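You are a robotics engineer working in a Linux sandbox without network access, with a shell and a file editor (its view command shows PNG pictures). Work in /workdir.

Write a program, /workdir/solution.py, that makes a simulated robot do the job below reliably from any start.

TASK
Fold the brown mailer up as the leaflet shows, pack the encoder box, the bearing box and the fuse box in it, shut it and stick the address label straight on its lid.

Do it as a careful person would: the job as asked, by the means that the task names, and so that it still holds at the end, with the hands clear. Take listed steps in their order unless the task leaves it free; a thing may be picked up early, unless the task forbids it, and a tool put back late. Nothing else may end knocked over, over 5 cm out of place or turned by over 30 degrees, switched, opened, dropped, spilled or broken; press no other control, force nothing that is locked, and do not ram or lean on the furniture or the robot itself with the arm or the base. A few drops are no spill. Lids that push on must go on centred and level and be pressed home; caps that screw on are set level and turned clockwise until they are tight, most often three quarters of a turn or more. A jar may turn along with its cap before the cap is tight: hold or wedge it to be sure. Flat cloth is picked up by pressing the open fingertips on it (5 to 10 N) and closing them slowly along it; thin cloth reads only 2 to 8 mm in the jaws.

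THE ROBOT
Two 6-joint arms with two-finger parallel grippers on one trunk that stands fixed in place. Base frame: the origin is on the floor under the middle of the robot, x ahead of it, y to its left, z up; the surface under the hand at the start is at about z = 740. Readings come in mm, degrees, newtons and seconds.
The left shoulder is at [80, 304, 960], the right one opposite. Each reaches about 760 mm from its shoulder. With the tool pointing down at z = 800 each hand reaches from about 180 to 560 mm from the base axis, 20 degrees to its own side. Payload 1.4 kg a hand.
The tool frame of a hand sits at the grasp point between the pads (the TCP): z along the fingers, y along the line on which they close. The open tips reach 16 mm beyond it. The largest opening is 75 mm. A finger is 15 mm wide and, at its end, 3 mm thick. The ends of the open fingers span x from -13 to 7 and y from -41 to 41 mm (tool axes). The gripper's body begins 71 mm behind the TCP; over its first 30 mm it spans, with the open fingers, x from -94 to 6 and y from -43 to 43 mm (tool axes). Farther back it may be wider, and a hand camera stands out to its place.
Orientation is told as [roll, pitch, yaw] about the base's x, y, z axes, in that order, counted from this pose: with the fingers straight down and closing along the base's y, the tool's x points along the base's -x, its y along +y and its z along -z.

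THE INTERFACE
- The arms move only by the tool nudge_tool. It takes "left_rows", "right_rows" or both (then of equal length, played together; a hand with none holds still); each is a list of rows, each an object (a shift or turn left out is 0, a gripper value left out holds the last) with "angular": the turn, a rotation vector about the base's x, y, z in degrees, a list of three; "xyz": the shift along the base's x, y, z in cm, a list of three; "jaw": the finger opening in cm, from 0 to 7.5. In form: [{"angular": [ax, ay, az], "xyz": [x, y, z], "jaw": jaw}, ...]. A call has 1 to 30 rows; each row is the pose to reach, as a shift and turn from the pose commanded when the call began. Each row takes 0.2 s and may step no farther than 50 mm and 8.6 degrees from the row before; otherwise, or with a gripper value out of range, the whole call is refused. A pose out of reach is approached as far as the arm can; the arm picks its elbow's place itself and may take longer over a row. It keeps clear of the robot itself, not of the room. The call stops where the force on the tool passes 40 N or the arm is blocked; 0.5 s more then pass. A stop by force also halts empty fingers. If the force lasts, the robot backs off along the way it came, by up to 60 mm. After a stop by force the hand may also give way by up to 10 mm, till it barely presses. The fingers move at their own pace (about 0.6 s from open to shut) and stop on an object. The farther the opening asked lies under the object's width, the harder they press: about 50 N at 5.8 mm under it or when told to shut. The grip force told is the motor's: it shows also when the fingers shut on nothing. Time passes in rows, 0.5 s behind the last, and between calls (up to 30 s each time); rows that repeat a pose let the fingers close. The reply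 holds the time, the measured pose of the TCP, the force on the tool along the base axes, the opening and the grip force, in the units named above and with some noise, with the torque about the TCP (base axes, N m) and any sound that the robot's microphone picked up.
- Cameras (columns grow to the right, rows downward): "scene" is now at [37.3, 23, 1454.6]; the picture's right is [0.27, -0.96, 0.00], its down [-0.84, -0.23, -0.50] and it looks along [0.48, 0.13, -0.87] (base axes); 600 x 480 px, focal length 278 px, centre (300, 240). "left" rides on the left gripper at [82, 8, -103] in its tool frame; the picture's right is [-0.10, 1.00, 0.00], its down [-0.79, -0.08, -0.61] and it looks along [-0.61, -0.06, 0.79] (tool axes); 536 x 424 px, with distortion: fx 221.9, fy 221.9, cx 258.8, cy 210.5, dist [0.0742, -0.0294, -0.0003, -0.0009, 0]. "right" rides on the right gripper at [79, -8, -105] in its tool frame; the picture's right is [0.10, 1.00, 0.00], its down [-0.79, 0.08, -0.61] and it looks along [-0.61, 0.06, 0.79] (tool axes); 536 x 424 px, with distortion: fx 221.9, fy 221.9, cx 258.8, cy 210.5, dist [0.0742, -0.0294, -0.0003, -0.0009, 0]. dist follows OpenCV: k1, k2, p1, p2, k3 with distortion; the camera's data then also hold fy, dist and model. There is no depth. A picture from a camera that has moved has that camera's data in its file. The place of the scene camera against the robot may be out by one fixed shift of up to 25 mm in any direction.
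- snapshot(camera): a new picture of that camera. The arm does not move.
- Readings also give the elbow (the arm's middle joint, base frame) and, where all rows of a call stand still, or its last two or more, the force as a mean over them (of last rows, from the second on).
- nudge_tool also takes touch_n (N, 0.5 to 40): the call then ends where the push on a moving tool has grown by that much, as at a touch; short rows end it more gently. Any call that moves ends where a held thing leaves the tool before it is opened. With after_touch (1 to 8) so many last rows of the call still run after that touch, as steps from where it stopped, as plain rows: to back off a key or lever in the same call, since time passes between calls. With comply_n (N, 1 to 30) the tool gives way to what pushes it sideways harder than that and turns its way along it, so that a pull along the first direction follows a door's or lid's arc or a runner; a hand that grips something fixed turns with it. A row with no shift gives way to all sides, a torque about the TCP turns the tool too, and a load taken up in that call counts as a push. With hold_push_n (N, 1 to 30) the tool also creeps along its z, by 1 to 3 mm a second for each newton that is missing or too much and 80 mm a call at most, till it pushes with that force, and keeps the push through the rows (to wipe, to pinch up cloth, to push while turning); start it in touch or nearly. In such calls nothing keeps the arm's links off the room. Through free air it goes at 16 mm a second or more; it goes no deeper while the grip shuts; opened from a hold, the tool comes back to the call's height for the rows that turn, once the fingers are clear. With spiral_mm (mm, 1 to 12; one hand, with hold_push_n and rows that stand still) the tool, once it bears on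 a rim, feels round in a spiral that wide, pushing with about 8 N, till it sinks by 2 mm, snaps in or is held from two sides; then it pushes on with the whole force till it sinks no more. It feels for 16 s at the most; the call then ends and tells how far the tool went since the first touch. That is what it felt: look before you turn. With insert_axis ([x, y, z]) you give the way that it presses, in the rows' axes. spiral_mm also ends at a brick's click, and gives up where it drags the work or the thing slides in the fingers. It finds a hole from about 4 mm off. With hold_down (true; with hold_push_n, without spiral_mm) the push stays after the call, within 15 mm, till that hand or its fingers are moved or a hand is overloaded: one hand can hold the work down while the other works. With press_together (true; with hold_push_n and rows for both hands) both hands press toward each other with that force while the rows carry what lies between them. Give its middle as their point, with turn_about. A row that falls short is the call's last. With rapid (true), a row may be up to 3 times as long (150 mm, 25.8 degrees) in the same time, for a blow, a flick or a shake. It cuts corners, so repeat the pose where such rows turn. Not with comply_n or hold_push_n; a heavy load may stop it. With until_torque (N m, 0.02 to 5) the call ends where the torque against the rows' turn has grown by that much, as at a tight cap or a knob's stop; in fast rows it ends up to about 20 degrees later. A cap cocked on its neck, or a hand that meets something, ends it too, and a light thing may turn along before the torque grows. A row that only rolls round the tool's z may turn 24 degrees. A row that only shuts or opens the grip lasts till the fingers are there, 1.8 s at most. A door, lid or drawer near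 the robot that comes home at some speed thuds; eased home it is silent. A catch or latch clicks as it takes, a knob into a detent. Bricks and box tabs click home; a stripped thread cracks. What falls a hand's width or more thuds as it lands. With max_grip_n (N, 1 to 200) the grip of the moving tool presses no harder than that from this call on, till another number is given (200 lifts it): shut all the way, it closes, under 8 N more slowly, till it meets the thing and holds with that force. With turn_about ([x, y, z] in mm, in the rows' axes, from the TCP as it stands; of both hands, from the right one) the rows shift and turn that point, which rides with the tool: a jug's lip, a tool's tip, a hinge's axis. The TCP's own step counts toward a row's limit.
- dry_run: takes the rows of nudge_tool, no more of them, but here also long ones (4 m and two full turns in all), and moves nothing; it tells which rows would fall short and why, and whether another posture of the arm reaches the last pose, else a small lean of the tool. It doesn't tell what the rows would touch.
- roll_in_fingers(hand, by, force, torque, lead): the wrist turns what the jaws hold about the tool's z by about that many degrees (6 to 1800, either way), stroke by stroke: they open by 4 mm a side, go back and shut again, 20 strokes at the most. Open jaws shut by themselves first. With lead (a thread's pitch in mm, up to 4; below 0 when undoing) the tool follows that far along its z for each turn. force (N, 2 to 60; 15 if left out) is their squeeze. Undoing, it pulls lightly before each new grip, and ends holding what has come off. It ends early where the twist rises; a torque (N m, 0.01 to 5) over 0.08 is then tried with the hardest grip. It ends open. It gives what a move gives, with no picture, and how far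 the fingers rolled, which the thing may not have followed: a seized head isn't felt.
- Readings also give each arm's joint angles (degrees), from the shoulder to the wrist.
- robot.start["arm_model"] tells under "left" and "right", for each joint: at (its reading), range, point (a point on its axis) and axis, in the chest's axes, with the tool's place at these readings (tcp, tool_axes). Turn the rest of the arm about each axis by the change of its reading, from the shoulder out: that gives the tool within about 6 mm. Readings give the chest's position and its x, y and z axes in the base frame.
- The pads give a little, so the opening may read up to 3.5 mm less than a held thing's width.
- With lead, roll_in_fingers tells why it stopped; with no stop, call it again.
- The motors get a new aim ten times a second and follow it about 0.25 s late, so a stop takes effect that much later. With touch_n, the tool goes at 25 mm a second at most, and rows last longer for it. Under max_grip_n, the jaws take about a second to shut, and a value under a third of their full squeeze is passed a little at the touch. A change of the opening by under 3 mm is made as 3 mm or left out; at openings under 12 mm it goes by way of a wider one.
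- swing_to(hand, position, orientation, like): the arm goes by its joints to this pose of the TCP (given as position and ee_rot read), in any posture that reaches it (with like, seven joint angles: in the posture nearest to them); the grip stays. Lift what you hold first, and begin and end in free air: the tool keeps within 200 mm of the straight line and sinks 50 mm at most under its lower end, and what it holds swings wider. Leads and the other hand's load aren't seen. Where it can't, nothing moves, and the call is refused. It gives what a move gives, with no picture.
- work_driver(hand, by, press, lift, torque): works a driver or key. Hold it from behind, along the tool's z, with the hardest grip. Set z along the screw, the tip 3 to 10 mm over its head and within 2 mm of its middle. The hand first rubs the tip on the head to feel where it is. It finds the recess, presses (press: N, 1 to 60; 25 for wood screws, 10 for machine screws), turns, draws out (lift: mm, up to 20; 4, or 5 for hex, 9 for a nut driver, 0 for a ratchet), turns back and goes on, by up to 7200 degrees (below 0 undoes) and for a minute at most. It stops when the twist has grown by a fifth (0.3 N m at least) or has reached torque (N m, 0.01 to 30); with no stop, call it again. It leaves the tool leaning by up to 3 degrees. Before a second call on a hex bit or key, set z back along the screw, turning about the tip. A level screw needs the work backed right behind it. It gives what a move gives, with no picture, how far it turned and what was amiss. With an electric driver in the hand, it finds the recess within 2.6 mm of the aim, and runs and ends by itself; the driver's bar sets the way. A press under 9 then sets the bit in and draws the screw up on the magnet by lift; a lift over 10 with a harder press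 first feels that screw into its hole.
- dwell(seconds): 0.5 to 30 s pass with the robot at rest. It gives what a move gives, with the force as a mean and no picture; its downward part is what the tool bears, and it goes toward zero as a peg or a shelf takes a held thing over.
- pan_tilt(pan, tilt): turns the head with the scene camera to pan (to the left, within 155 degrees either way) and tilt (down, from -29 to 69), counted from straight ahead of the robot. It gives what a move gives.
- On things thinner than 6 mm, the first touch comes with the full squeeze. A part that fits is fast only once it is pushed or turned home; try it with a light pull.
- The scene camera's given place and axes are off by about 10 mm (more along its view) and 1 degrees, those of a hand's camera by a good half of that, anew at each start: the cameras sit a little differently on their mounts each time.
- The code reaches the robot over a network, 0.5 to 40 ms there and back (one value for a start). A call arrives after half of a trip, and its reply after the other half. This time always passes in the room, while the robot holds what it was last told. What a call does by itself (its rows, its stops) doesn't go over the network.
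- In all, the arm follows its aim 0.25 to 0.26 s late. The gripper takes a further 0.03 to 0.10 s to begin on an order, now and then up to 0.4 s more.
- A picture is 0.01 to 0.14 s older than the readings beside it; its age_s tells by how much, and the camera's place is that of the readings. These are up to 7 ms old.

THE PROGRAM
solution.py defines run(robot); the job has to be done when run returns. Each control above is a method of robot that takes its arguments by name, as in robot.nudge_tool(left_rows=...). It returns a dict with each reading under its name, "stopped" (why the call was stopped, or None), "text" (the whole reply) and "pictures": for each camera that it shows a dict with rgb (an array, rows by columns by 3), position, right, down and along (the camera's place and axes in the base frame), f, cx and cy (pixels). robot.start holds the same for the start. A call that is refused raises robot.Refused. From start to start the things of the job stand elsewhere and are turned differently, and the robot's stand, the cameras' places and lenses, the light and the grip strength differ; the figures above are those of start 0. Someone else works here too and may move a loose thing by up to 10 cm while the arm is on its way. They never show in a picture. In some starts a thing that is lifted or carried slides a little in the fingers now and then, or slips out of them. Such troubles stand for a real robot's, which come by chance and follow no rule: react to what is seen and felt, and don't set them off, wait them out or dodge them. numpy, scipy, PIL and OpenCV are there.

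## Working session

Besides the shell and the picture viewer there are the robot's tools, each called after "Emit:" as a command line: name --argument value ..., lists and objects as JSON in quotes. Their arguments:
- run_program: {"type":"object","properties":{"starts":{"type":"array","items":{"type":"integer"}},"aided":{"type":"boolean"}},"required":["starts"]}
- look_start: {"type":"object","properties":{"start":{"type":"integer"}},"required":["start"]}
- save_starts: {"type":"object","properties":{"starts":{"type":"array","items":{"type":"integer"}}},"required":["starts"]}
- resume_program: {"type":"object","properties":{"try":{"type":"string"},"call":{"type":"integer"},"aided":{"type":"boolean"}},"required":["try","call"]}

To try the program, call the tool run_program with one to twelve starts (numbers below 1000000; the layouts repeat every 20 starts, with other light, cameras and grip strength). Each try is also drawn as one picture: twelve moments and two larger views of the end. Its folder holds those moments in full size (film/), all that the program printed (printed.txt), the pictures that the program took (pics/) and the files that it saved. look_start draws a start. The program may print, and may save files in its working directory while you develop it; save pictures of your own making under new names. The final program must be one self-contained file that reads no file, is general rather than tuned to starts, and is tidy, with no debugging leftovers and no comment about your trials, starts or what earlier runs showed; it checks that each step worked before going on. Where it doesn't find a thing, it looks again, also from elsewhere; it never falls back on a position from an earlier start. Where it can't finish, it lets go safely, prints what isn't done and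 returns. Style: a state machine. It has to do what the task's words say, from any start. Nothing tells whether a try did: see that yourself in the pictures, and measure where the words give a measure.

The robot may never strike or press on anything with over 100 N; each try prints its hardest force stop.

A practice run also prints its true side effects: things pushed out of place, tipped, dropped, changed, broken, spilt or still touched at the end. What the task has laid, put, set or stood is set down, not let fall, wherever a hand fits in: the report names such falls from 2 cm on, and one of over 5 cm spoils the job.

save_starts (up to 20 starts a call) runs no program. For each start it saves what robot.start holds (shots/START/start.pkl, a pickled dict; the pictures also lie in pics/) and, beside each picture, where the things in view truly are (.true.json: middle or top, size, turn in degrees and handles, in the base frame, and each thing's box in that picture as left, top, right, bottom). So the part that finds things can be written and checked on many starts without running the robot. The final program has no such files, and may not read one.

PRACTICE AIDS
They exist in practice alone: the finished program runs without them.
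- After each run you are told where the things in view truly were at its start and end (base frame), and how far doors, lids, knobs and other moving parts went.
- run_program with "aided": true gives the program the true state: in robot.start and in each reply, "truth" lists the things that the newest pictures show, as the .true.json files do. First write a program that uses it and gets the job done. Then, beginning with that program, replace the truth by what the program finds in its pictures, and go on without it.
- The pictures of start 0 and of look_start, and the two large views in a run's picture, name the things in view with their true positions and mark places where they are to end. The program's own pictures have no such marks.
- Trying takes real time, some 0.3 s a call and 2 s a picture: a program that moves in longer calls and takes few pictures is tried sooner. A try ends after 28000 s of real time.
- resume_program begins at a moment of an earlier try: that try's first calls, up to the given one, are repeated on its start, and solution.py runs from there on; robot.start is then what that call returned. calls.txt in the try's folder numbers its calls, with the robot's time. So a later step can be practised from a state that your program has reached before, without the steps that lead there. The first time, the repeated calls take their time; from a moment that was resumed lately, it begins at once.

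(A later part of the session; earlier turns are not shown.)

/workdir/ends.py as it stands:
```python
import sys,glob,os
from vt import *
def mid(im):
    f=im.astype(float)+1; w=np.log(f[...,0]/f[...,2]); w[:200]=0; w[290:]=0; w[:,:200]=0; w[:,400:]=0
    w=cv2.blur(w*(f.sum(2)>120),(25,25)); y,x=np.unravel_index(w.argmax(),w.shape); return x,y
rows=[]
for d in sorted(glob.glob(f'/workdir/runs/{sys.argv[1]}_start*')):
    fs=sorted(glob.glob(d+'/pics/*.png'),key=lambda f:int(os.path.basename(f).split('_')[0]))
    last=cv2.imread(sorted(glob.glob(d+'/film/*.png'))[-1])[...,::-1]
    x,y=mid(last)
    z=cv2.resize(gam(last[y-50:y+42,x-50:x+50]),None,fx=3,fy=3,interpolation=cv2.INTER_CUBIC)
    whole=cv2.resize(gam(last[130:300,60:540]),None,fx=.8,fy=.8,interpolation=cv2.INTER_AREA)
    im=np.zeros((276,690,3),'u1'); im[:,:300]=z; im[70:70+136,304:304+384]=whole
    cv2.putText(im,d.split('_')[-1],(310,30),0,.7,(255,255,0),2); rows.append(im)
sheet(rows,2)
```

Emit:
run_program --starts '[137,146,152,148,153,156,158,140]'

```text
start 137: the program ran to its end; ended at 1314 s after 799 calls; force stops 0; side effects: none; picture: runs/175_start137/film.png
truly, at the start (base frame, mm): brown mailer middle [419.0, -168.0, 741.0], turned -50.0 degrees; encoder box middle [573.0, 164.0, 748.0], turned -149.0 degrees; brown mailer inside top [422.0, -165.0, 743.0], turned -50.0 degrees; bearing box middle [416.0, 235.0, 748.0], turned 124.0 degrees; fuse box middle [643.0, 354.0, 748.0], turned 152.0 degrees; address label middle [447.0, -454.0, 815.0], turned -69.0 degrees; brown mailer left front ear middle [289.0, -140.0, 741.0], turned to -0.0 degrees (shut 90.0, open 0.0); brown mailer left outer wall middle [338.0, -72.0, 741.0], turned to -0.0 degrees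 (shut 90.0, open 0.0); brown mailer left wall top middle [313.0, -42.0, 741.0], turned to -0.0 degrees (shut 90.0, open 0.0); brown mailer front wall middle [356.0, -221.0, 741.0], turned to -0.0 degrees (shut 90.0, open 0.0); brown mailer left inner wall middle [288.0, -12.0, 741.0], turned to -0.0 degrees (shut 90.0, open 0.0); brown mailer left back ear middle [413.0, -35.0, 741.0], turned to 0.0 degrees (shut 90.0, open 0.0); brown mailer back wall middle [483.0, -114.0, 741.0], turned to -0.0 degrees (shut 90.0, open 0.0); brown mailer right front ear middle [425.0, -301.0, 741.0], turned to -0.0 degrees (shut 90.0, open 0.0); brown mailer left lid wing middle [477.0, 16.0, 741.0], turned to 0.0 degrees (shut 90.0, open 0.0); brown mailer right outer wall middle [500.0, -263.0, 741.0], turned to -0.0 degrees (shut 90.0, open 0.0)
truly, at the end (base frame, mm): address label middle [392.0, 44.0, 814.0], turned -38.0 degrees; label feeder middle [491.0, -437.0, 777.0], turned -69.0 degrees; brown mailer left wall top middle [315.0, 109.0, 815.0], turned to 89.5 degrees (shut 90.0, open 0.0)
truly, parts that move: brown mailer left front ear turns from 90 (shut) to 0 (open) degrees: -0 at the start, -0 to 113.3 on the way, 89.4 at the end; brown mailer left outer wall turns from 90 (shut) to 0 (open) degrees: -0 at the start, -0.1 to 106.6 on the way, 89.6 at the end; brown mailer left wall top turns from 90 (shut) to 0 (open) degrees: -0 at the start, -0.3 to 125.5 on the way, 89.5 at the end; brown mailer front wall turns from 90 (shut) to 0 (open) degrees: -0 at the start, -0 to 108.4 on the way, 89.3 at the end; brown mailer left inner wall turns from 90 (shut) to 0 (open) degrees: -0 at the start, -0 to 109.2 on the way, 90 at the end; brown mailer left back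 ear turns from 90 (shut) to 0 (open) degrees: 0 at the start, 0 to 113.2 on the way, 89.4 at the end; brown mailer back wall turns from 90 (shut) to 0 (open) degrees: -0 at the start, -0 to 129.7 on the way, 91 at the end; brown mailer right front ear turns from 90 (shut) to 0 (open) degrees: -0 at the start, -0 to 111.7 on the way, 89.4 at the end
The mailer is folded, packed, shut and labelled.

start 146: the program ran to its end; ended at 1341 s after 847 calls; force stops 0; side effects: none; picture: runs/175_start146/film.png
truly, at the start (base frame, mm): brown mailer middle [438.0, -82.0, 741.0], turned 167.0 degrees; encoder box middle [616.0, 113.0, 748.0], turned -177.0 degrees; brown mailer inside top [437.0, -86.0, 743.0], turned 167.0 degrees; bearing box middle [374.0, 143.0, 748.0], turned -168.0 degrees; fuse box middle [271.0, 299.0, 748.0], turned 92.0 degrees; address label middle [411.0, -498.0, 815.0], turned -108.0 degrees; brown mailer right back ear middle [317.0, -138.0, 741.0], turned to 0.0 degrees (shut 90.0, open 0.0); brown mailer right outer wall middle [316.0, -54.0, 741.0], turned to -0.0 degrees (shut 90.0, open 0.0); brown mailer right wall top middle [278.0, -45.0, 741.0], turned to -0.0 degrees (shut 90.0, open 0.0); brown mailer right lid wing middle [301.0, -218.0, 741.0], turned to 0.0 degrees (shut 90.0, open 0.0); brown mailer right inner wall middle [240.0, -36.0, 741.0], turned to -0.0 degrees (shut 90.0, open 0.0); brown mailer right front ear middle [354.0, 21.0, 741.0], turned to -0.0 degrees (shut 90.0, open 0.0); brown mailer back wall middle [420.0, -163.0, 741.0], turned to -0.0 degrees (shut 90.0, open 0.0); brown mailer lid middle [401.0, -242.0, 741.0], turned to -0.0 degrees (shut 90.0, open 0.0); brown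 mailer front wall middle [457.0, -2.0, 741.0], turned to -0.0 degrees (shut 90.0, open 0.0); brown mailer tuck flap middle [384.0, -318.0, 741.0], turned to -0.0 degrees (shut 90.0, open 0.0)
truly, at the end (base frame, mm): brown mailer middle [258.0, 113.0, 741.0], turned -49.0 degrees; encoder box middle [261.0, 115.0, 751.0], turned 131.0 degrees; brown mailer inside top [261.0, 116.0, 743.0], turned -49.0 degrees; bearing box middle [257.0, 120.0, 767.0], turned 131.0 degrees; fuse box middle [261.0, 117.0, 783.0], turned -49.0 degrees; address label middle [411.0, -498.0, 815.0], turned -108.0 degrees; label feeder middle [456.0, -512.0, 777.0], turned -108.0 degrees; brown mailer left lid wing middle [229.0, 188.0, 861.0], turned to 92.9 degrees (shut 90.0, open 0.0); brown mailer left wall top middle [202.0, 178.0, 815.0], turned to 88.3 degrees (shut 90.0, open 0.0); brown mailer lid middle [298.0, 148.0, 859.0], turned to -8.0 degrees (shut 90.0, open 0.0); brown mailer left outer wall middle [200.0, 180.0, 778.0], turned to 89.6 degrees (shut 90.0, open 0.0); brown mailer left inner wall middle [205.0, 175.0, 779.0], turned to 91.2 degrees (shut 90.0, open 0.0); brown mailer tuck flap middle [279.0, 131.0, 912.0], turned to 82.5 degrees (shut 90.0, open 0.0); brown mailer back wall middle [293.0, 144.0, 778.0], turned to 90.0 degrees (shut 90.0, open 0.0)
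truly, parts that move: brown mailer right back ear turns from 90 (shut) to 0 (open) degrees: 0 at the start, 0 to 114.1 on the way, 89.4 at the end; brown mailer right outer wall turns from 90 (shut) to 0 (open) degrees: -0 at the start, -0.2 to 106.2 on the way, 89.6 at the end; brown mailer right wall top turns from 90 (shut) to 0 (open) degrees: -0 at the start, -0.7 to 130.1 on the way, 95 at the end; brown mailer right lid wing turns from 90 (shut) to 0 (open) degrees: 0 at the start, 0 to 172 on the way, 74.1 at the end; brown mailer right inner wall turns from 90 (shut) to 0 (open) degrees: -0 at the start, -0.1 to 107 on the way, 84.5 at the end; brown mailer right front ear turns from 90 (shut) to 0 (open) degrees: -0 at the start, -0.1 to 113.8 on the way, 89.4 at the end; brown mailer back wall turns from 90 (shut) to 0 (open) degrees: -0 at the start, -0.1 to 126.7 on the way, 90 at the end; brown mailer lid turns from 90 (shut) to 0 (open) degrees: -0 at the start, -99.7 to 19.3 on the way, -8 at the end
clear: the left hand holds 36 mm instead of 42 to 51
fold: failed to crack the front wall
pack: the left hand holds 40 mm instead of 46 to 55
shut: failed to shut the lid
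shut: there is no place to shut and label it
shut: there is no place to shut and label it
shut: there is no place to shut and label it
shut: there is no place to shut and label it
shut: there is no place to shut and label it
shut: there is no place to shut and label it
shut: there is no place to shut and label it
Gave up in the state 'shut'. Not done: shut the lid, stick the label on.

start 152: the program ran to its end; ended at 1297 s after 788 calls; force stops 1, the hardest at 40 N; side effects: none; picture: runs/175_start152/film.png
truly, at the start (base frame, mm): brown mailer middle [374.0, 130.0, 741.0], turned -83.0 degrees; encoder box middle [611.0, 398.0, 748.0], turned 62.0 degrees; brown mailer inside top [378.0, 131.0, 743.0], turned -83.0 degrees; bearing box middle [362.0, 525.0, 748.0], turned 134.0 degrees; fuse box middle [603.0, 305.0, 748.0], turned -9.0 degrees; address label middle [492.0, -137.0, 815.0], turned -90.0 degrees; brown mailer right front ear middle [305.0, 16.0, 741.0], turned to -0.0 degrees (shut 90.0, open 0.0); brown mailer left wall top middle [355.0, 294.0, 741.0], turned to -0.0 degrees (shut 90.0, open 0.0); brown mailer left inner wall middle [351.0, 332.0, 741.0], turned to -0.0 degrees (shut 90.0, open 0.0); brown mailer left outer wall middle [360.0, 254.0, 741.0], turned to -0.0 degrees (shut 90.0, open 0.0); brown mailer left front ear middle [281.0, 225.0, 741.0], turned to -0.0 degrees (shut 90.0, open 0.0); brown mailer front wall middle [292.0, 121.0, 741.0], turned to -0.0 degrees (shut 90.0, open 0.0); brown mailer right outer wall middle [388.0, 6.0, 741.0], turned to -0.0 degrees (shut 90.0, open 0.0); brown mailer right wall top middle [393.0, -34.0, 741.0], turned to -0.0 degrees (shut 90.0, open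 0.0); brown mailer right inner wall middle [398.0, -72.0, 741.0], turned to -0.0 degrees (shut 90.0, open 0.0); brown mailer left back ear middle [443.0, 244.0, 741.0], turned to 0.0 degrees (shut 90.0, open 0.0)
truly, at the end (base frame, mm): address label middle [413.0, 29.0, 815.0], turned -41.0 degrees; brown mailer left wall top middle [339.0, 101.0, 815.0], turned to 89.6 degrees (shut 90.0, open 0.0)
truly, parts that move: brown mailer right front ear turns from 90 (shut) to 0 (open) degrees: -0 at the start, -0 to 112.1 on the way, 89.4 at the end; brown mailer left wall top turns from 90 (shut) to 0 (open) degrees: -0 at the start, -0.8 to 132 on the way, 89.6 at the end; brown mailer left inner wall turns from 90 (shut) to 0 (open) degrees: -0 at the start, -0.1 to 102.6 on the way, 89.9 at the end; brown mailer left outer wall turns from 90 (shut) to 0 (open) degrees: -0 at the start, -0.2 to 105.1 on the way, 89.6 at the end; brown mailer left front ear turns from 90 (shut) to 0 (open) degrees: -0 at the start, -0 to 111 on the way, 89.4 at the end; brown mailer front wall turns from 90 (shut) to 0 (open) degrees: -0 at the start, -0 to 108.6 on the way, 89.3 at the end; brown mailer right outer wall turns from 90 (shut) to 0 (open) degrees: -0 at the start, -0.2 to 105.7 on the way, 89.6 at the end; brown mailer right wall top turns from 90 (shut) to 0 (open) degrees: -0 at the start, -0.8 to 131.6 on the way, 89.8 at the end
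centre: the mailer does not look as it should
centre: a move was cut short (stopped in row 2 (left hand): the force on the tool passed its limit at 40 N (the readings are from after the stop); the commanded pose is now the measured one)
The mailer is folded, packed, shut and labelled.

start 148: the program ran to its end; ended at 1305 s after 793 calls; force stops 1, the hardest at 40 N; side effects: none; picture: runs/175_start148/film.png
truly, at the start (base frame, mm): brown mailer middle [494.0, 6.0, 741.0], turned 115.0 degrees; encoder box middle [477.0, 416.0, 748.0], turned 19.0 degrees; brown mailer inside top [491.0, 4.0, 743.0], turned 115.0 degrees; bearing box middle [465.0, 256.0, 748.0], turned 20.0 degrees; fuse box middle [589.0, 305.0, 748.0], turned 149.0 degrees; address label middle [405.0, -310.0, 815.0], turned -86.0 degrees; brown mailer lid middle [346.0, -65.0, 741.0], turned to -0.0 degrees (shut 90.0, open 0.0); brown mailer tuck flap middle [276.0, -99.0, 741.0], turned to -0.0 degrees (shut 90.0, open 0.0); brown mailer left lid wing middle [392.0, -158.0, 741.0], turned to 0.0 degrees (shut 90.0, open 0.0); brown mailer back wall middle [419.0, -30.0, 741.0], turned to -0.0 degrees (shut 90.0, open 0.0); brown mailer right lid wing middle [303.0, 29.0, 741.0], turned to 0.0 degrees (shut 90.0, open 0.0); brown mailer left back ear middle [466.0, -124.0, 741.0], turned to 0.0 degrees (shut 90.0, open 0.0); brown mailer right back ear middle [375.0, 66.0, 741.0], turned to 0.0 degrees (shut 90.0, open 0.0); label feeder middle [452.0, -307.0, 777.0], turned -86.0 degrees; brown mailer left outer wall middle [548.0, -107.0, 741.0], turned to -0.0 degrees (shut 90.0, open 0.0); brown mailer right outer wall middle [440.0, 118.0, 741.0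], turned to -0.0 degrees (shut 90.0, open 0.0)
truly, at the end (base frame, mm): address label middle [404.0, 32.0, 814.0], turned -36.0 degrees; label feeder middle [452.0, -307.0, 777.0], turned -86.0 degrees
truly, parts that move: brown mailer lid turns from 90 (shut) to 0 (open) degrees: -0 at the start, -101.9 to 91.5 on the way, 91.1 at the end; brown mailer tuck flap turns from 90 (shut) to 0 (open) degrees: -0 at the start, -0 to 132.1 on the way, 88.5 at the end; brown mailer left lid wing turns from 90 (shut) to 0 (open) degrees: 0 at the start, 0 to 172 on the way, 93.6 at the end; brown mailer back wall turns from 90 (shut) to 0 (open) degrees: -0 at the start, -0 to 127.7 on the way, 91 at the end; brown mailer right lid wing turns from 90 (shut) to 0 (open) degrees: 0 at the start, 0 to 172 on the way, 90.1 at the end; brown mailer left back ear turns from 90 (shut) to 0 (open) degrees: 0 at the start, 0 to 113 on the way, 89.4 at the end; brown mailer right back ear turns from 90 (shut) to 0 (open) degrees: 0 at the start, 0 to 112.7 on the way, 89.4 at the end; brown mailer left outer wall turns from 90 (shut) to 0 (open) degrees: -0 at the start, -0.1 to 105.6 on the way, 89.6 at the end
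fold: a move was cut short (stopped in row 7 (left hand): the force on the tool passed its limit at 40 N (the readings are from after the stop); the commanded pose is now the measured one)
The mailer is folded, packed, shut and labelled.

start 153: the program ran to its end; ended at 1269 s after 745 calls; force stops 0; side effects: none; picture: runs/175_start153/film.png
truly, at the start (base frame, mm): brown mailer middle [312.0, 77.0, 741.0], turned -59.0 degrees; encoder box middle [260.0, 490.0, 748.0], turned 56.0 degrees; brown mailer inside top [316.0, 79.0, 743.0], turned -59.0 degrees; bearing box middle [429.0, 453.0, 748.0], turned -19.0 degrees; fuse box middle [505.0, 344.0, 748.0], turned 80.0 degrees; address label middle [379.0, -223.0, 815.0], turned -104.0 degrees; brown mailer front wall middle [241.0, 34.0, 741.0], turned to -0.0 degrees (shut 90.0, open 0.0); brown mailer right front ear middle [296.0, -56.0, 741.0], turned to -0.0 degrees (shut 90.0, open 0.0); brown mailer right outer wall middle [376.0, -31.0, 741.0], turned to -0.0 degrees (shut 90.0, open 0.0); brown mailer left front ear middle [189.0, 126.0, 741.0], turned to -0.0 degrees (shut 90.0, open 0.0); brown mailer back wall middle [384.0, 119.0, 741.0], turned to -0.0 degrees (shut 90.0, open 0.0); brown mailer right wall top middle [397.0, -65.0, 741.0], turned to -0.0 degrees (shut 90.0, open 0.0); brown mailer right back ear middle [436.0, 28.0, 741.0], turned to 0.0 degrees (shut 90.0, open 0.0); brown mailer left outer wall middle [249.0, 184.0, 741.0], turned to -0.0 degrees (shut 90.0, open 0.0); brown mailer right inner wall middle [416.0, -99.0, 741.0], turned to -0.0 degrees (shut 90.0, open 0.0); brown mailer left inner wall middle [208.0, 252.0, 741.0], turned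 to -0.0 degrees (shut 90.0, open 0.0)
truly, at the end (base frame, mm): address label middle [384.0, 20.0, 814.0], turned -50.0 degrees; label feeder middle [425.0, -234.0, 777.0], turned -104.0 degrees; brown mailer left wall top middle [317.0, 104.0, 815.0], turned to 89.2 degrees (shut 90.0, open 0.0)
truly, parts that move: brown mailer front wall turns from 90 (shut) to 0 (open) degrees: -0 at the start, -0 to 110.1 on the way, 89.3 at the end; brown mailer right front ear turns from 90 (shut) to 0 (open) degrees: -0 at the start, -0 to 113.4 on the way, 89.4 at the end; brown mailer right outer wall turns from 90 (shut) to 0 (open) degrees: -0 at the start, -0.1 to 106.6 on the way, 89.6 at the end; brown mailer left front ear turns from 90 (shut) to 0 (open) degrees: -0 at the start, -0 to 112.1 on the way, 89.4 at the end; brown mailer back wall turns from 90 (shut) to 0 (open) degrees: -0 at the start, -0 to 129.5 on the way, 91 at the end; brown mailer right wall top turns from 90 (shut) to 0 (open) degrees: -0 at the start, -0.2 to 128.1 on the way, 89.5 at the end; brown mailer right back ear turns from 90 (shut) to 0 (open) degrees: 0 at the start, 0 to 117.5 on the way, 89.4 at the end; brown mailer left outer wall turns from 90 (shut) to 0 (open) degrees: -0 at the start, -0.1 to 105.6 on the way, 89.6 at the end
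The mailer is folded, packed, shut and labelled.

start 156: the program ran to its end; ended at 1381 s after 847 calls; force stops 0; side effects: none; picture: runs/175_start156/film.png
truly, at the start (base frame, mm): brown mailer middle [424.0, -104.0, 741.0], turned 179.0 degrees; encoder box middle [401.0, 241.0, 748.0], turned 130.0 degrees; brown mailer inside top [424.0, -108.0, 743.0], turned 179.0 degrees; bearing box middle [367.0, 131.0, 748.0], turned 64.0 degrees; fuse box middle [460.0, 330.0, 748.0], turned 0.0 degrees; address label middle [489.0, -390.0, 815.0], turned -117.0 degrees; brown mailer right front ear middle [321.0, -20.0, 741.0], turned to -0.0 degrees (shut 90.0, open 0.0); brown mailer front wall middle [426.0, -21.0, 741.0], turned to -0.0 degrees (shut 90.0, open 0.0); brown mailer right outer wall middle [299.0, -101.0, 741.0], turned to -0.0 degrees (shut 90.0, open 0.0); brown mailer right wall top middle [259.0, -100.0, 741.0], turned to -0.0 degrees (shut 90.0, open 0.0); brown mailer tuck flap middle [418.0, -346.0, 741.0], turned to -0.0 degrees (shut 90.0, open 0.0); brown mailer right inner wall middle [220.0, -99.0, 741.0], turned to -0.0 degrees (shut 90.0, open 0.0); brown mailer right lid wing middle [317.0, -264.0, 741.0], turned to 0.0 degrees (shut 90.0, open 0.0); brown mailer left front ear middle [531.0, -25.0, 741.0], turned to -0.0 degrees (shut 90.0, open 0.0); label feeder middle [531.0, -412.0, 777.0], turned -117.0 degrees; brown mailer lid middle [420.0, -269.0, 741.0], turned to -0.0 degrees (shut 90.0, open 0.0)
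truly, at the end (base frame, mm): address label middle [372.0, 5.0, 814.0], turned -54.0 degrees; label feeder middle [532.0, -412.0, 777.0], turned -117.0 degrees; brown mailer left wall top middle [315.0, 93.0, 814.0], turned to 91.0 degrees (shut 90.0, open 0.0)
truly, parts that move: brown mailer right front ear turns from 90 (shut) to 0 (open) degrees: -0 at the start, -0.1 to 112.1 on the way, 89.4 at the end; brown mailer front wall turns from 90 (shut) to 0 (open) degrees: -0 at the start, -0.3 to 111.5 on the way, 89.3 at the end; brown mailer right outer wall turns from 90 (shut) to 0 (open) degrees: -0 at the start, -0.1 to 105.4 on the way, 89.6 at the end; brown mailer right wall top turns from 90 (shut) to 0 (open) degrees: -0 at the start, -0.1 to 131.3 on the way, 90.8 at the end; brown mailer tuck flap turns from 90 (shut) to 0 (open) degrees: -0 at the start, -0.1 to 131.8 on the way, 88.2 at the end; brown mailer right inner wall turns from 90 (shut) to 0 (open) degrees: -0 at the start, -0 to 105.6 on the way, 88.6 at the end; brown mailer right lid wing turns from 90 (shut) to 0 (open) degrees: 0 at the start, 0 to 172 on the way, 93.6 at the end; brown mailer left front ear turns from 90 (shut) to 0 (open) degrees: -0 at the start, -0.1 to 112.1 on the way, 89.4 at the end
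fold: failed to crack the front wall
The mailer is folded, packed, shut and labelled.

start 158: the program ran to its end; ended at 1318 s after 807 calls; force stops 0; side effects: none; picture: runs/175_start158/film.png
truly, at the start (base frame, mm): brown mailer middle [464.0, -8.0, 741.0], turned -32.0 degrees; encoder box middle [299.0, 261.0, 748.0], turned 104.0 degrees; brown mailer inside top [466.0, -5.0, 743.0], turned -32.0 degrees; bearing box middle [569.0, 388.0, 748.0], turned 168.0 degrees; fuse box middle [472.0, 344.0, 748.0], turned -89.0 degrees; address label middle [427.0, -339.0, 815.0], turned -67.0 degrees; brown mailer left inner wall middle [291.0, 100.0, 741.0], turned to -0.0 degrees (shut 90.0, open 0.0); brown mailer left lid wing middle [462.0, 185.0, 741.0], turned to 0.0 degrees (shut 90.0, open 0.0); brown mailer left back ear middle [417.0, 117.0, 741.0], turned to 0.0 degrees (shut 90.0, open 0.0); brown mailer left wall top middle [324.0, 79.0, 741.0], turned to -0.0 degrees (shut 90.0, open 0.0); label feeder middle [470.0, -320.0, 777.0], turned -67.0 degrees; brown mailer left outer wall middle [358.0, 58.0, 741.0], turned to -0.0 degrees (shut 90.0, open 0.0); brown mailer lid middle [551.0, 132.0, 741.0], turned to -0.0 degrees (shut 90.0, open 0.0); brown mailer left front ear middle [331.0, -21.0, 741.0], turned to -0.0 degrees (shut 90.0, open 0.0); brown mailer back wall middle [508.0, 63.0, 741.0], turned to -0.0 degrees (shut 90.0, open 0.0); brown mailer tuck flap middle [592.0, 198.0, 741.0], turned to -0.0 degrees (shut 90.0, open 0.0)
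truly, at the end (base frame, mm): address label middle [403.0, 29.0, 814.0], turned -41.0 degrees; label feeder middle [471.0, -320.0, 777.0], turned -67.0 degrees
truly, parts that move: brown mailer left inner wall turns from 90 (shut) to 0 (open) degrees: -0 at the start, -0 to 96.6 on the way, 88.8 at the end; brown mailer left lid wing turns from 90 (shut) to 0 (open) degrees: 0 at the start, -0.1 to 172 on the way, 93.7 at the end; brown mailer left back ear turns from 90 (shut) to 0 (open) degrees: 0 at the start, 0 to 110.8 on the way, 89.4 at the end; brown mailer left wall top turns from 90 (shut) to 0 (open) degrees: -0 at the start, -0 to 126.2 on the way, 90.7 at the end; brown mailer left outer wall turns from 90 (shut) to 0 (open) degrees: -0 at the start, -0.1 to 104.4 on the way, 89.6 at the end; brown mailer lid turns from 90 (shut) to 0 (open) degrees: -0 at the start, -100.2 to 91.5 on the way, 91.5 at the end; brown mailer left front ear turns from 90 (shut) to 0 (open) degrees: -0 at the start, -0 to 110.5 on the way, 89.4 at the end; brown mailer back wall turns from 90 (shut) to 0 (open) degrees: -0 at the start, -0 to 125.3 on the way, 91 at the end
clear: the left hand holds 0 mm instead of 42 to 51
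The mailer is folded, packed, shut and labelled.

start 140: the program ran to its end; ended at 1357 s after 829 calls; force stops 1, the hardest at 40 N; side effects: none; picture: runs/175_start140/film.png
truly, at the start (base frame, mm): brown mailer middle [333.0, 198.0, 741.0], turned -127.0 degrees; encoder box middle [566.0, 359.0, 748.0], turned -72.0 degrees; brown mailer inside top [337.0, 195.0, 743.0], turned -127.0 degrees; bearing box middle [263.0, 408.0, 748.0], turned 150.0 degrees; fuse box middle [409.0, 492.0, 748.0], turned -36.0 degrees; address label middle [480.0, -233.0, 815.0], turned -52.0 degrees; brown mailer right wall top middle [234.0, 66.0, 741.0], turned to -0.0 degrees (shut 90.0, open 0.0); brown mailer right inner wall middle [211.0, 35.0, 741.0], turned to -0.0 degrees (shut 90.0, open 0.0); brown mailer right back ear middle [335.0, 65.0, 741.0], turned to 0.0 degrees (shut 90.0, open 0.0); brown mailer right outer wall middle [258.0, 98.0, 741.0], turned to -0.0 degrees (shut 90.0, open 0.0); brown mailer left front ear middle [332.0, 331.0, 741.0], turned to -0.0 degrees (shut 90.0, open 0.0); brown mailer right lid wing middle [402.0, 17.0, 741.0], turned to 0.0 degrees (shut 90.0, open 0.0); brown mailer front wall middle [267.0, 247.0, 741.0], turned to -0.0 degrees (shut 90.0, open 0.0); brown mailer right front ear middle [205.0, 162.0, 741.0], turned to -0.0 degrees (shut 90.0, open 0.0); brown mailer left outer wall middle [409.0, 298.0, 741.0], turned to -0.0 degrees (shut 90.0, open 0.0); brown mailer left wall top middle [432.0, 330.0, 741.0], turned to -0.0 degrees (shut 90.0, open 0.0)
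truly, at the end (base frame, mm): address label middle [391.0, 26.0, 815.0], turned -40.0 degrees; brown mailer left wall top middle [314.0, 95.0, 815.0], turned to 90.0 degrees (shut 90.0, open 0.0)
truly, parts that move: brown mailer right wall top turns from 90 (shut) to 0 (open) degrees: -0 at the start, -0.7 to 127.2 on the way, 90.5 at the end; brown mailer right inner wall turns from 90 (shut) to 0 (open) degrees: -0 at the start, -0.1 to 99.3 on the way, 88.9 at the end; brown mailer right back ear turns from 90 (shut) to 0 (open) degrees: 0 at the start, -0.1 to 116.8 on the way, 89.4 at the end; brown mailer right outer wall turns from 90 (shut) to 0 (open) degrees: -0 at the start, -0.3 to 106.3 on the way, 89.6 at the end; brown mailer left front ear turns from 90 (shut) to 0 (open) degrees: -0 at the start, -0 to 109 on the way, 89.4 at the end; brown mailer right lid wing turns from 90 (shut) to 0 (open) degrees: 0 at the start, 0 to 172 on the way, 93 at the end; brown mailer front wall turns from 90 (shut) to 0 (open) degrees: -0 at the start, -0 to 110.5 on the way, 89.3 at the end; brown mailer right front ear turns from 90 (shut) to 0 (open) degrees: -0 at the start, -0 to 114.8 on the way, 89.4 at the end
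fold: failed to turn the left ears in
fold: a move was cut short (stopped in row 7 (left hand): the force on the tool passed its limit at 40 N (the readings are from after the stop); the commanded pose is now the measured one)
The mailer is folded, packed, shut and labelled.
```

```bash
cd /workdir && python3 ends.py 175 && cat runs/175_start146/printed.txt && grep -n "no place to shut" -B45 -A12 solution.py | head -150
```

```text
clear: the left hand holds 36 mm instead of 42 to 51
fold: failed to crack the front wall
pack: the left hand holds 40 mm instead of 46 to 55
shut: failed to shut the lid
shut: there is no place to shut and label it
shut: there is no place to shut and label it
shut: there is no place to shut and label it
shut: there is no place to shut and label it
shut: there is no place to shut and label it
shut: there is no place to shut and label it
shut: there is no place to shut and label it
Gave up in the state 'shut'. Not done: shut the lid, stick the label on.
```

View /workdir/v/a.png

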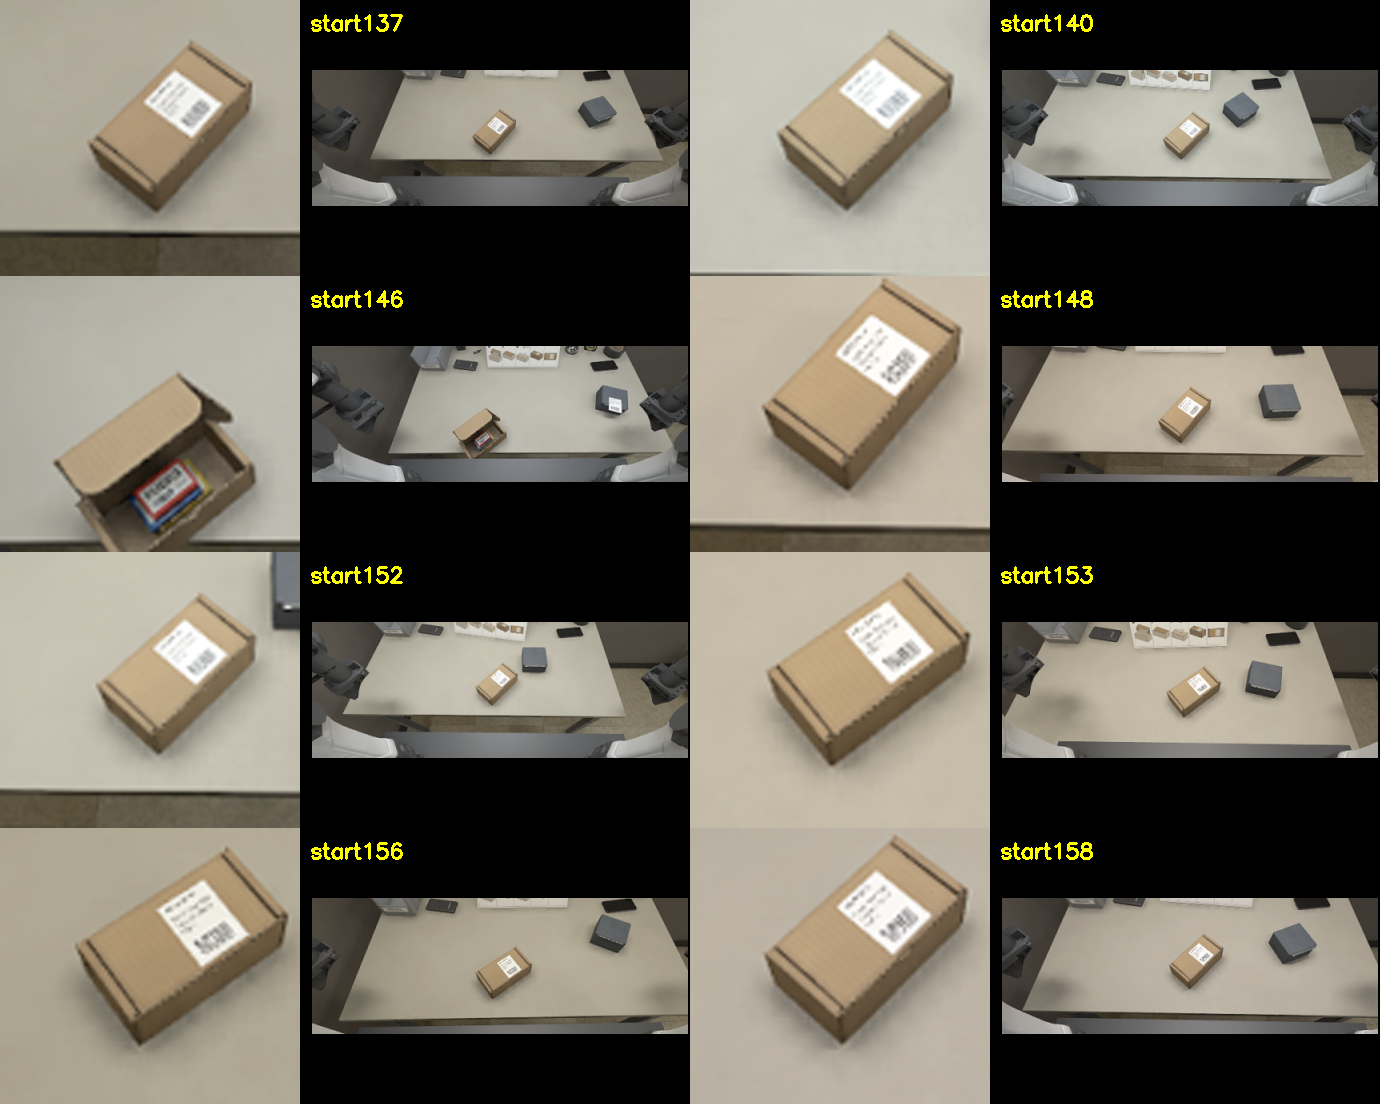

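View /workdir/runs/175_start146/film.png

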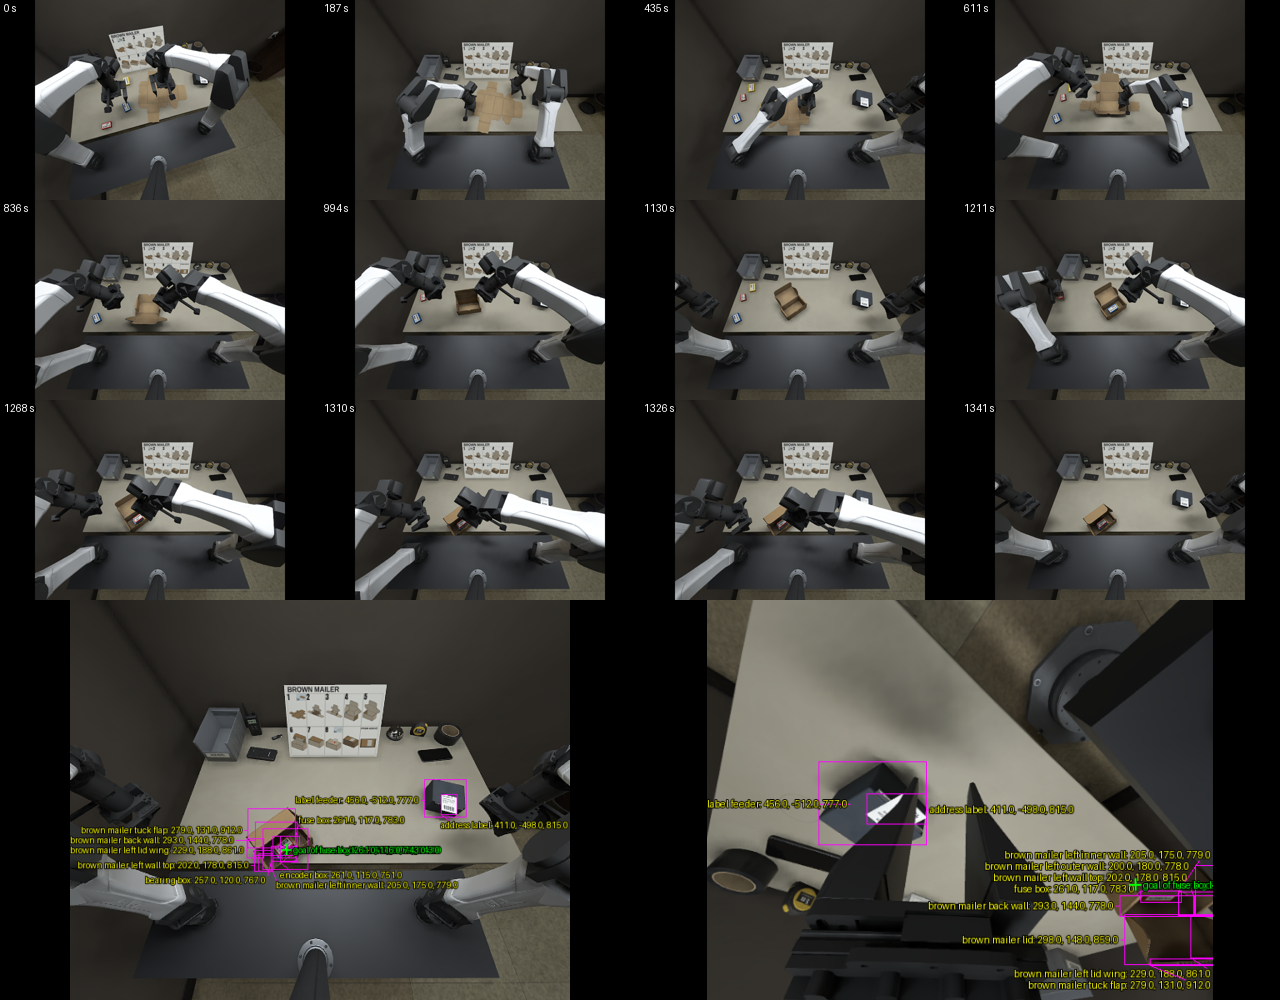

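```bash
cd /workdir && python3 ends.py 174 && cp v/a.png v/e174.png; grep -n "there is no place" solution.py; n=$(grep -n "def shut" solution.py | cut -d: -f1); echo $n; awk '/class Job/,0' solution.py | sed -n 1,560p | grep -n "def " ; ls runs/175_start146/pics | tail -60 | tr '\n' ' '
```

```text
2612:                    raise Trouble(f"there is no place to {works[0].name}")
1434 2360
23:def unit(v):
28:def turn(rotvec):
33:def rotvec(R):
37:def wrap(deg, period=360.0):
41:def cosd(deg):
45:def sind(deg):
52:    def __init__(self, p=(0, 0, 0), R=np.eye(3)):
56:    def __mul__(self, other):
59:    def __call__(self, points):
62:    def inv(self):
65:    def shifted(self, shift):
68:    def nudged(self, six):
71:    def minus(self, other):
74:    def toward(self, other, share):
78:    def yaw(self):
82:def flat_pose(x, y, z, yaw):
89:def from_rpy(rpy):
93:def tool_axes(along, camera_side):
100:def facing(heading, tilt):
119:    def __init__(self, side):
123:    def chain(self, q):
140:    def forward(self, q):
143:    def spine(self, q):
148:    def inverse(self, pose):
170:    def jacobian(self, q):
177:def hand_parts(width):
187:def hand_faces(width):
192:def hand_gap(pose, width, points):
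198:def segment_gap(a, b, points):
203:def hand_cloud(width):
215:def trunk_gap(bulk):
253:    def __init__(self, pose, jaw=None, push=None):
258:    def __init__(self, side, reading):
271:    def read(self, reading):
277:    def weight(self, q):
284:    def root(self, errors):
288:    def tool(self, joints, errors):
291:    def camera(self, joints, errors):
295:    def joints(self):
301:    def pose(self):
304:    def joints_for(self, pose):
308:    def margin(self, pose):
314:    def spare(self, pose):
318:    def solids(self):
325:    def rows_between(self, a, b):
330:    def caught_up(self):
333:    def commands(self, steps):
357:def line(start, end, mm=40.0, deg=7.0, jaw=None, push=None):
371:    def __init__(self, arm, start, end, width, end_width, obstacles, table):
392:    def trials(self, start, end):
403:    def gap(self, pose, width):
416:    def penalty(self, a, b, width):
428:    def __init__(self, robot):
436:    def take(self, reply):
442:    def play(self, paths, settle=0, **options):
463:    def bridge(self, rows):
471:    def send(self, rows, options):
494:    def resync(self, arm):
505:    def go(self, arm, pose, settle=0, **how):
508:    def wait(self, seconds):
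511:    def expect(self, arm, least, most):
516:    def expect_at(self, arm, pose, within):
520:    def other(self, arm):
523:    def obstacles(self, arm):
531:    def reach(self, arm, pose, jaw=None, settle=0):
540:    def look(self, arm):
552:    def overview(self):
814_scene.json 814_scene.png 818_left.json 818_left.png 819_right.json 819_right.png 822_left.json 822_left.png 823_scene.json 823_scene.png 832_scene.json 832_scene.png 845_scene.json 845_scene.png 846_left.json 846_left.png 850_right.json 850_right.png 853_scene.json 853_scene.png 854_left.json 854_left.png 855_right.json 855_right.png 858_scene.json 858_scene.png 859_left.json 859_left.png 860_right.json 860_right.png 863_scene.json 863_scene.png 864_left.json 864_left.png 865_right.json 865_right.png 868_scene.json 868_scene.png 869_left.json 869_left.png 870_right.json 870_right.png 873_scene.json 873_scene.png 874_left.json 874_left.png 875_right.json 875_right.png 878_scene.json 878_scene.png 879_left.json 879_left.png 880_right.json 880_right.png 883_scene.json 883_scene.png 884_left.json 884_left.png 885_right.json 885_right.png 
```

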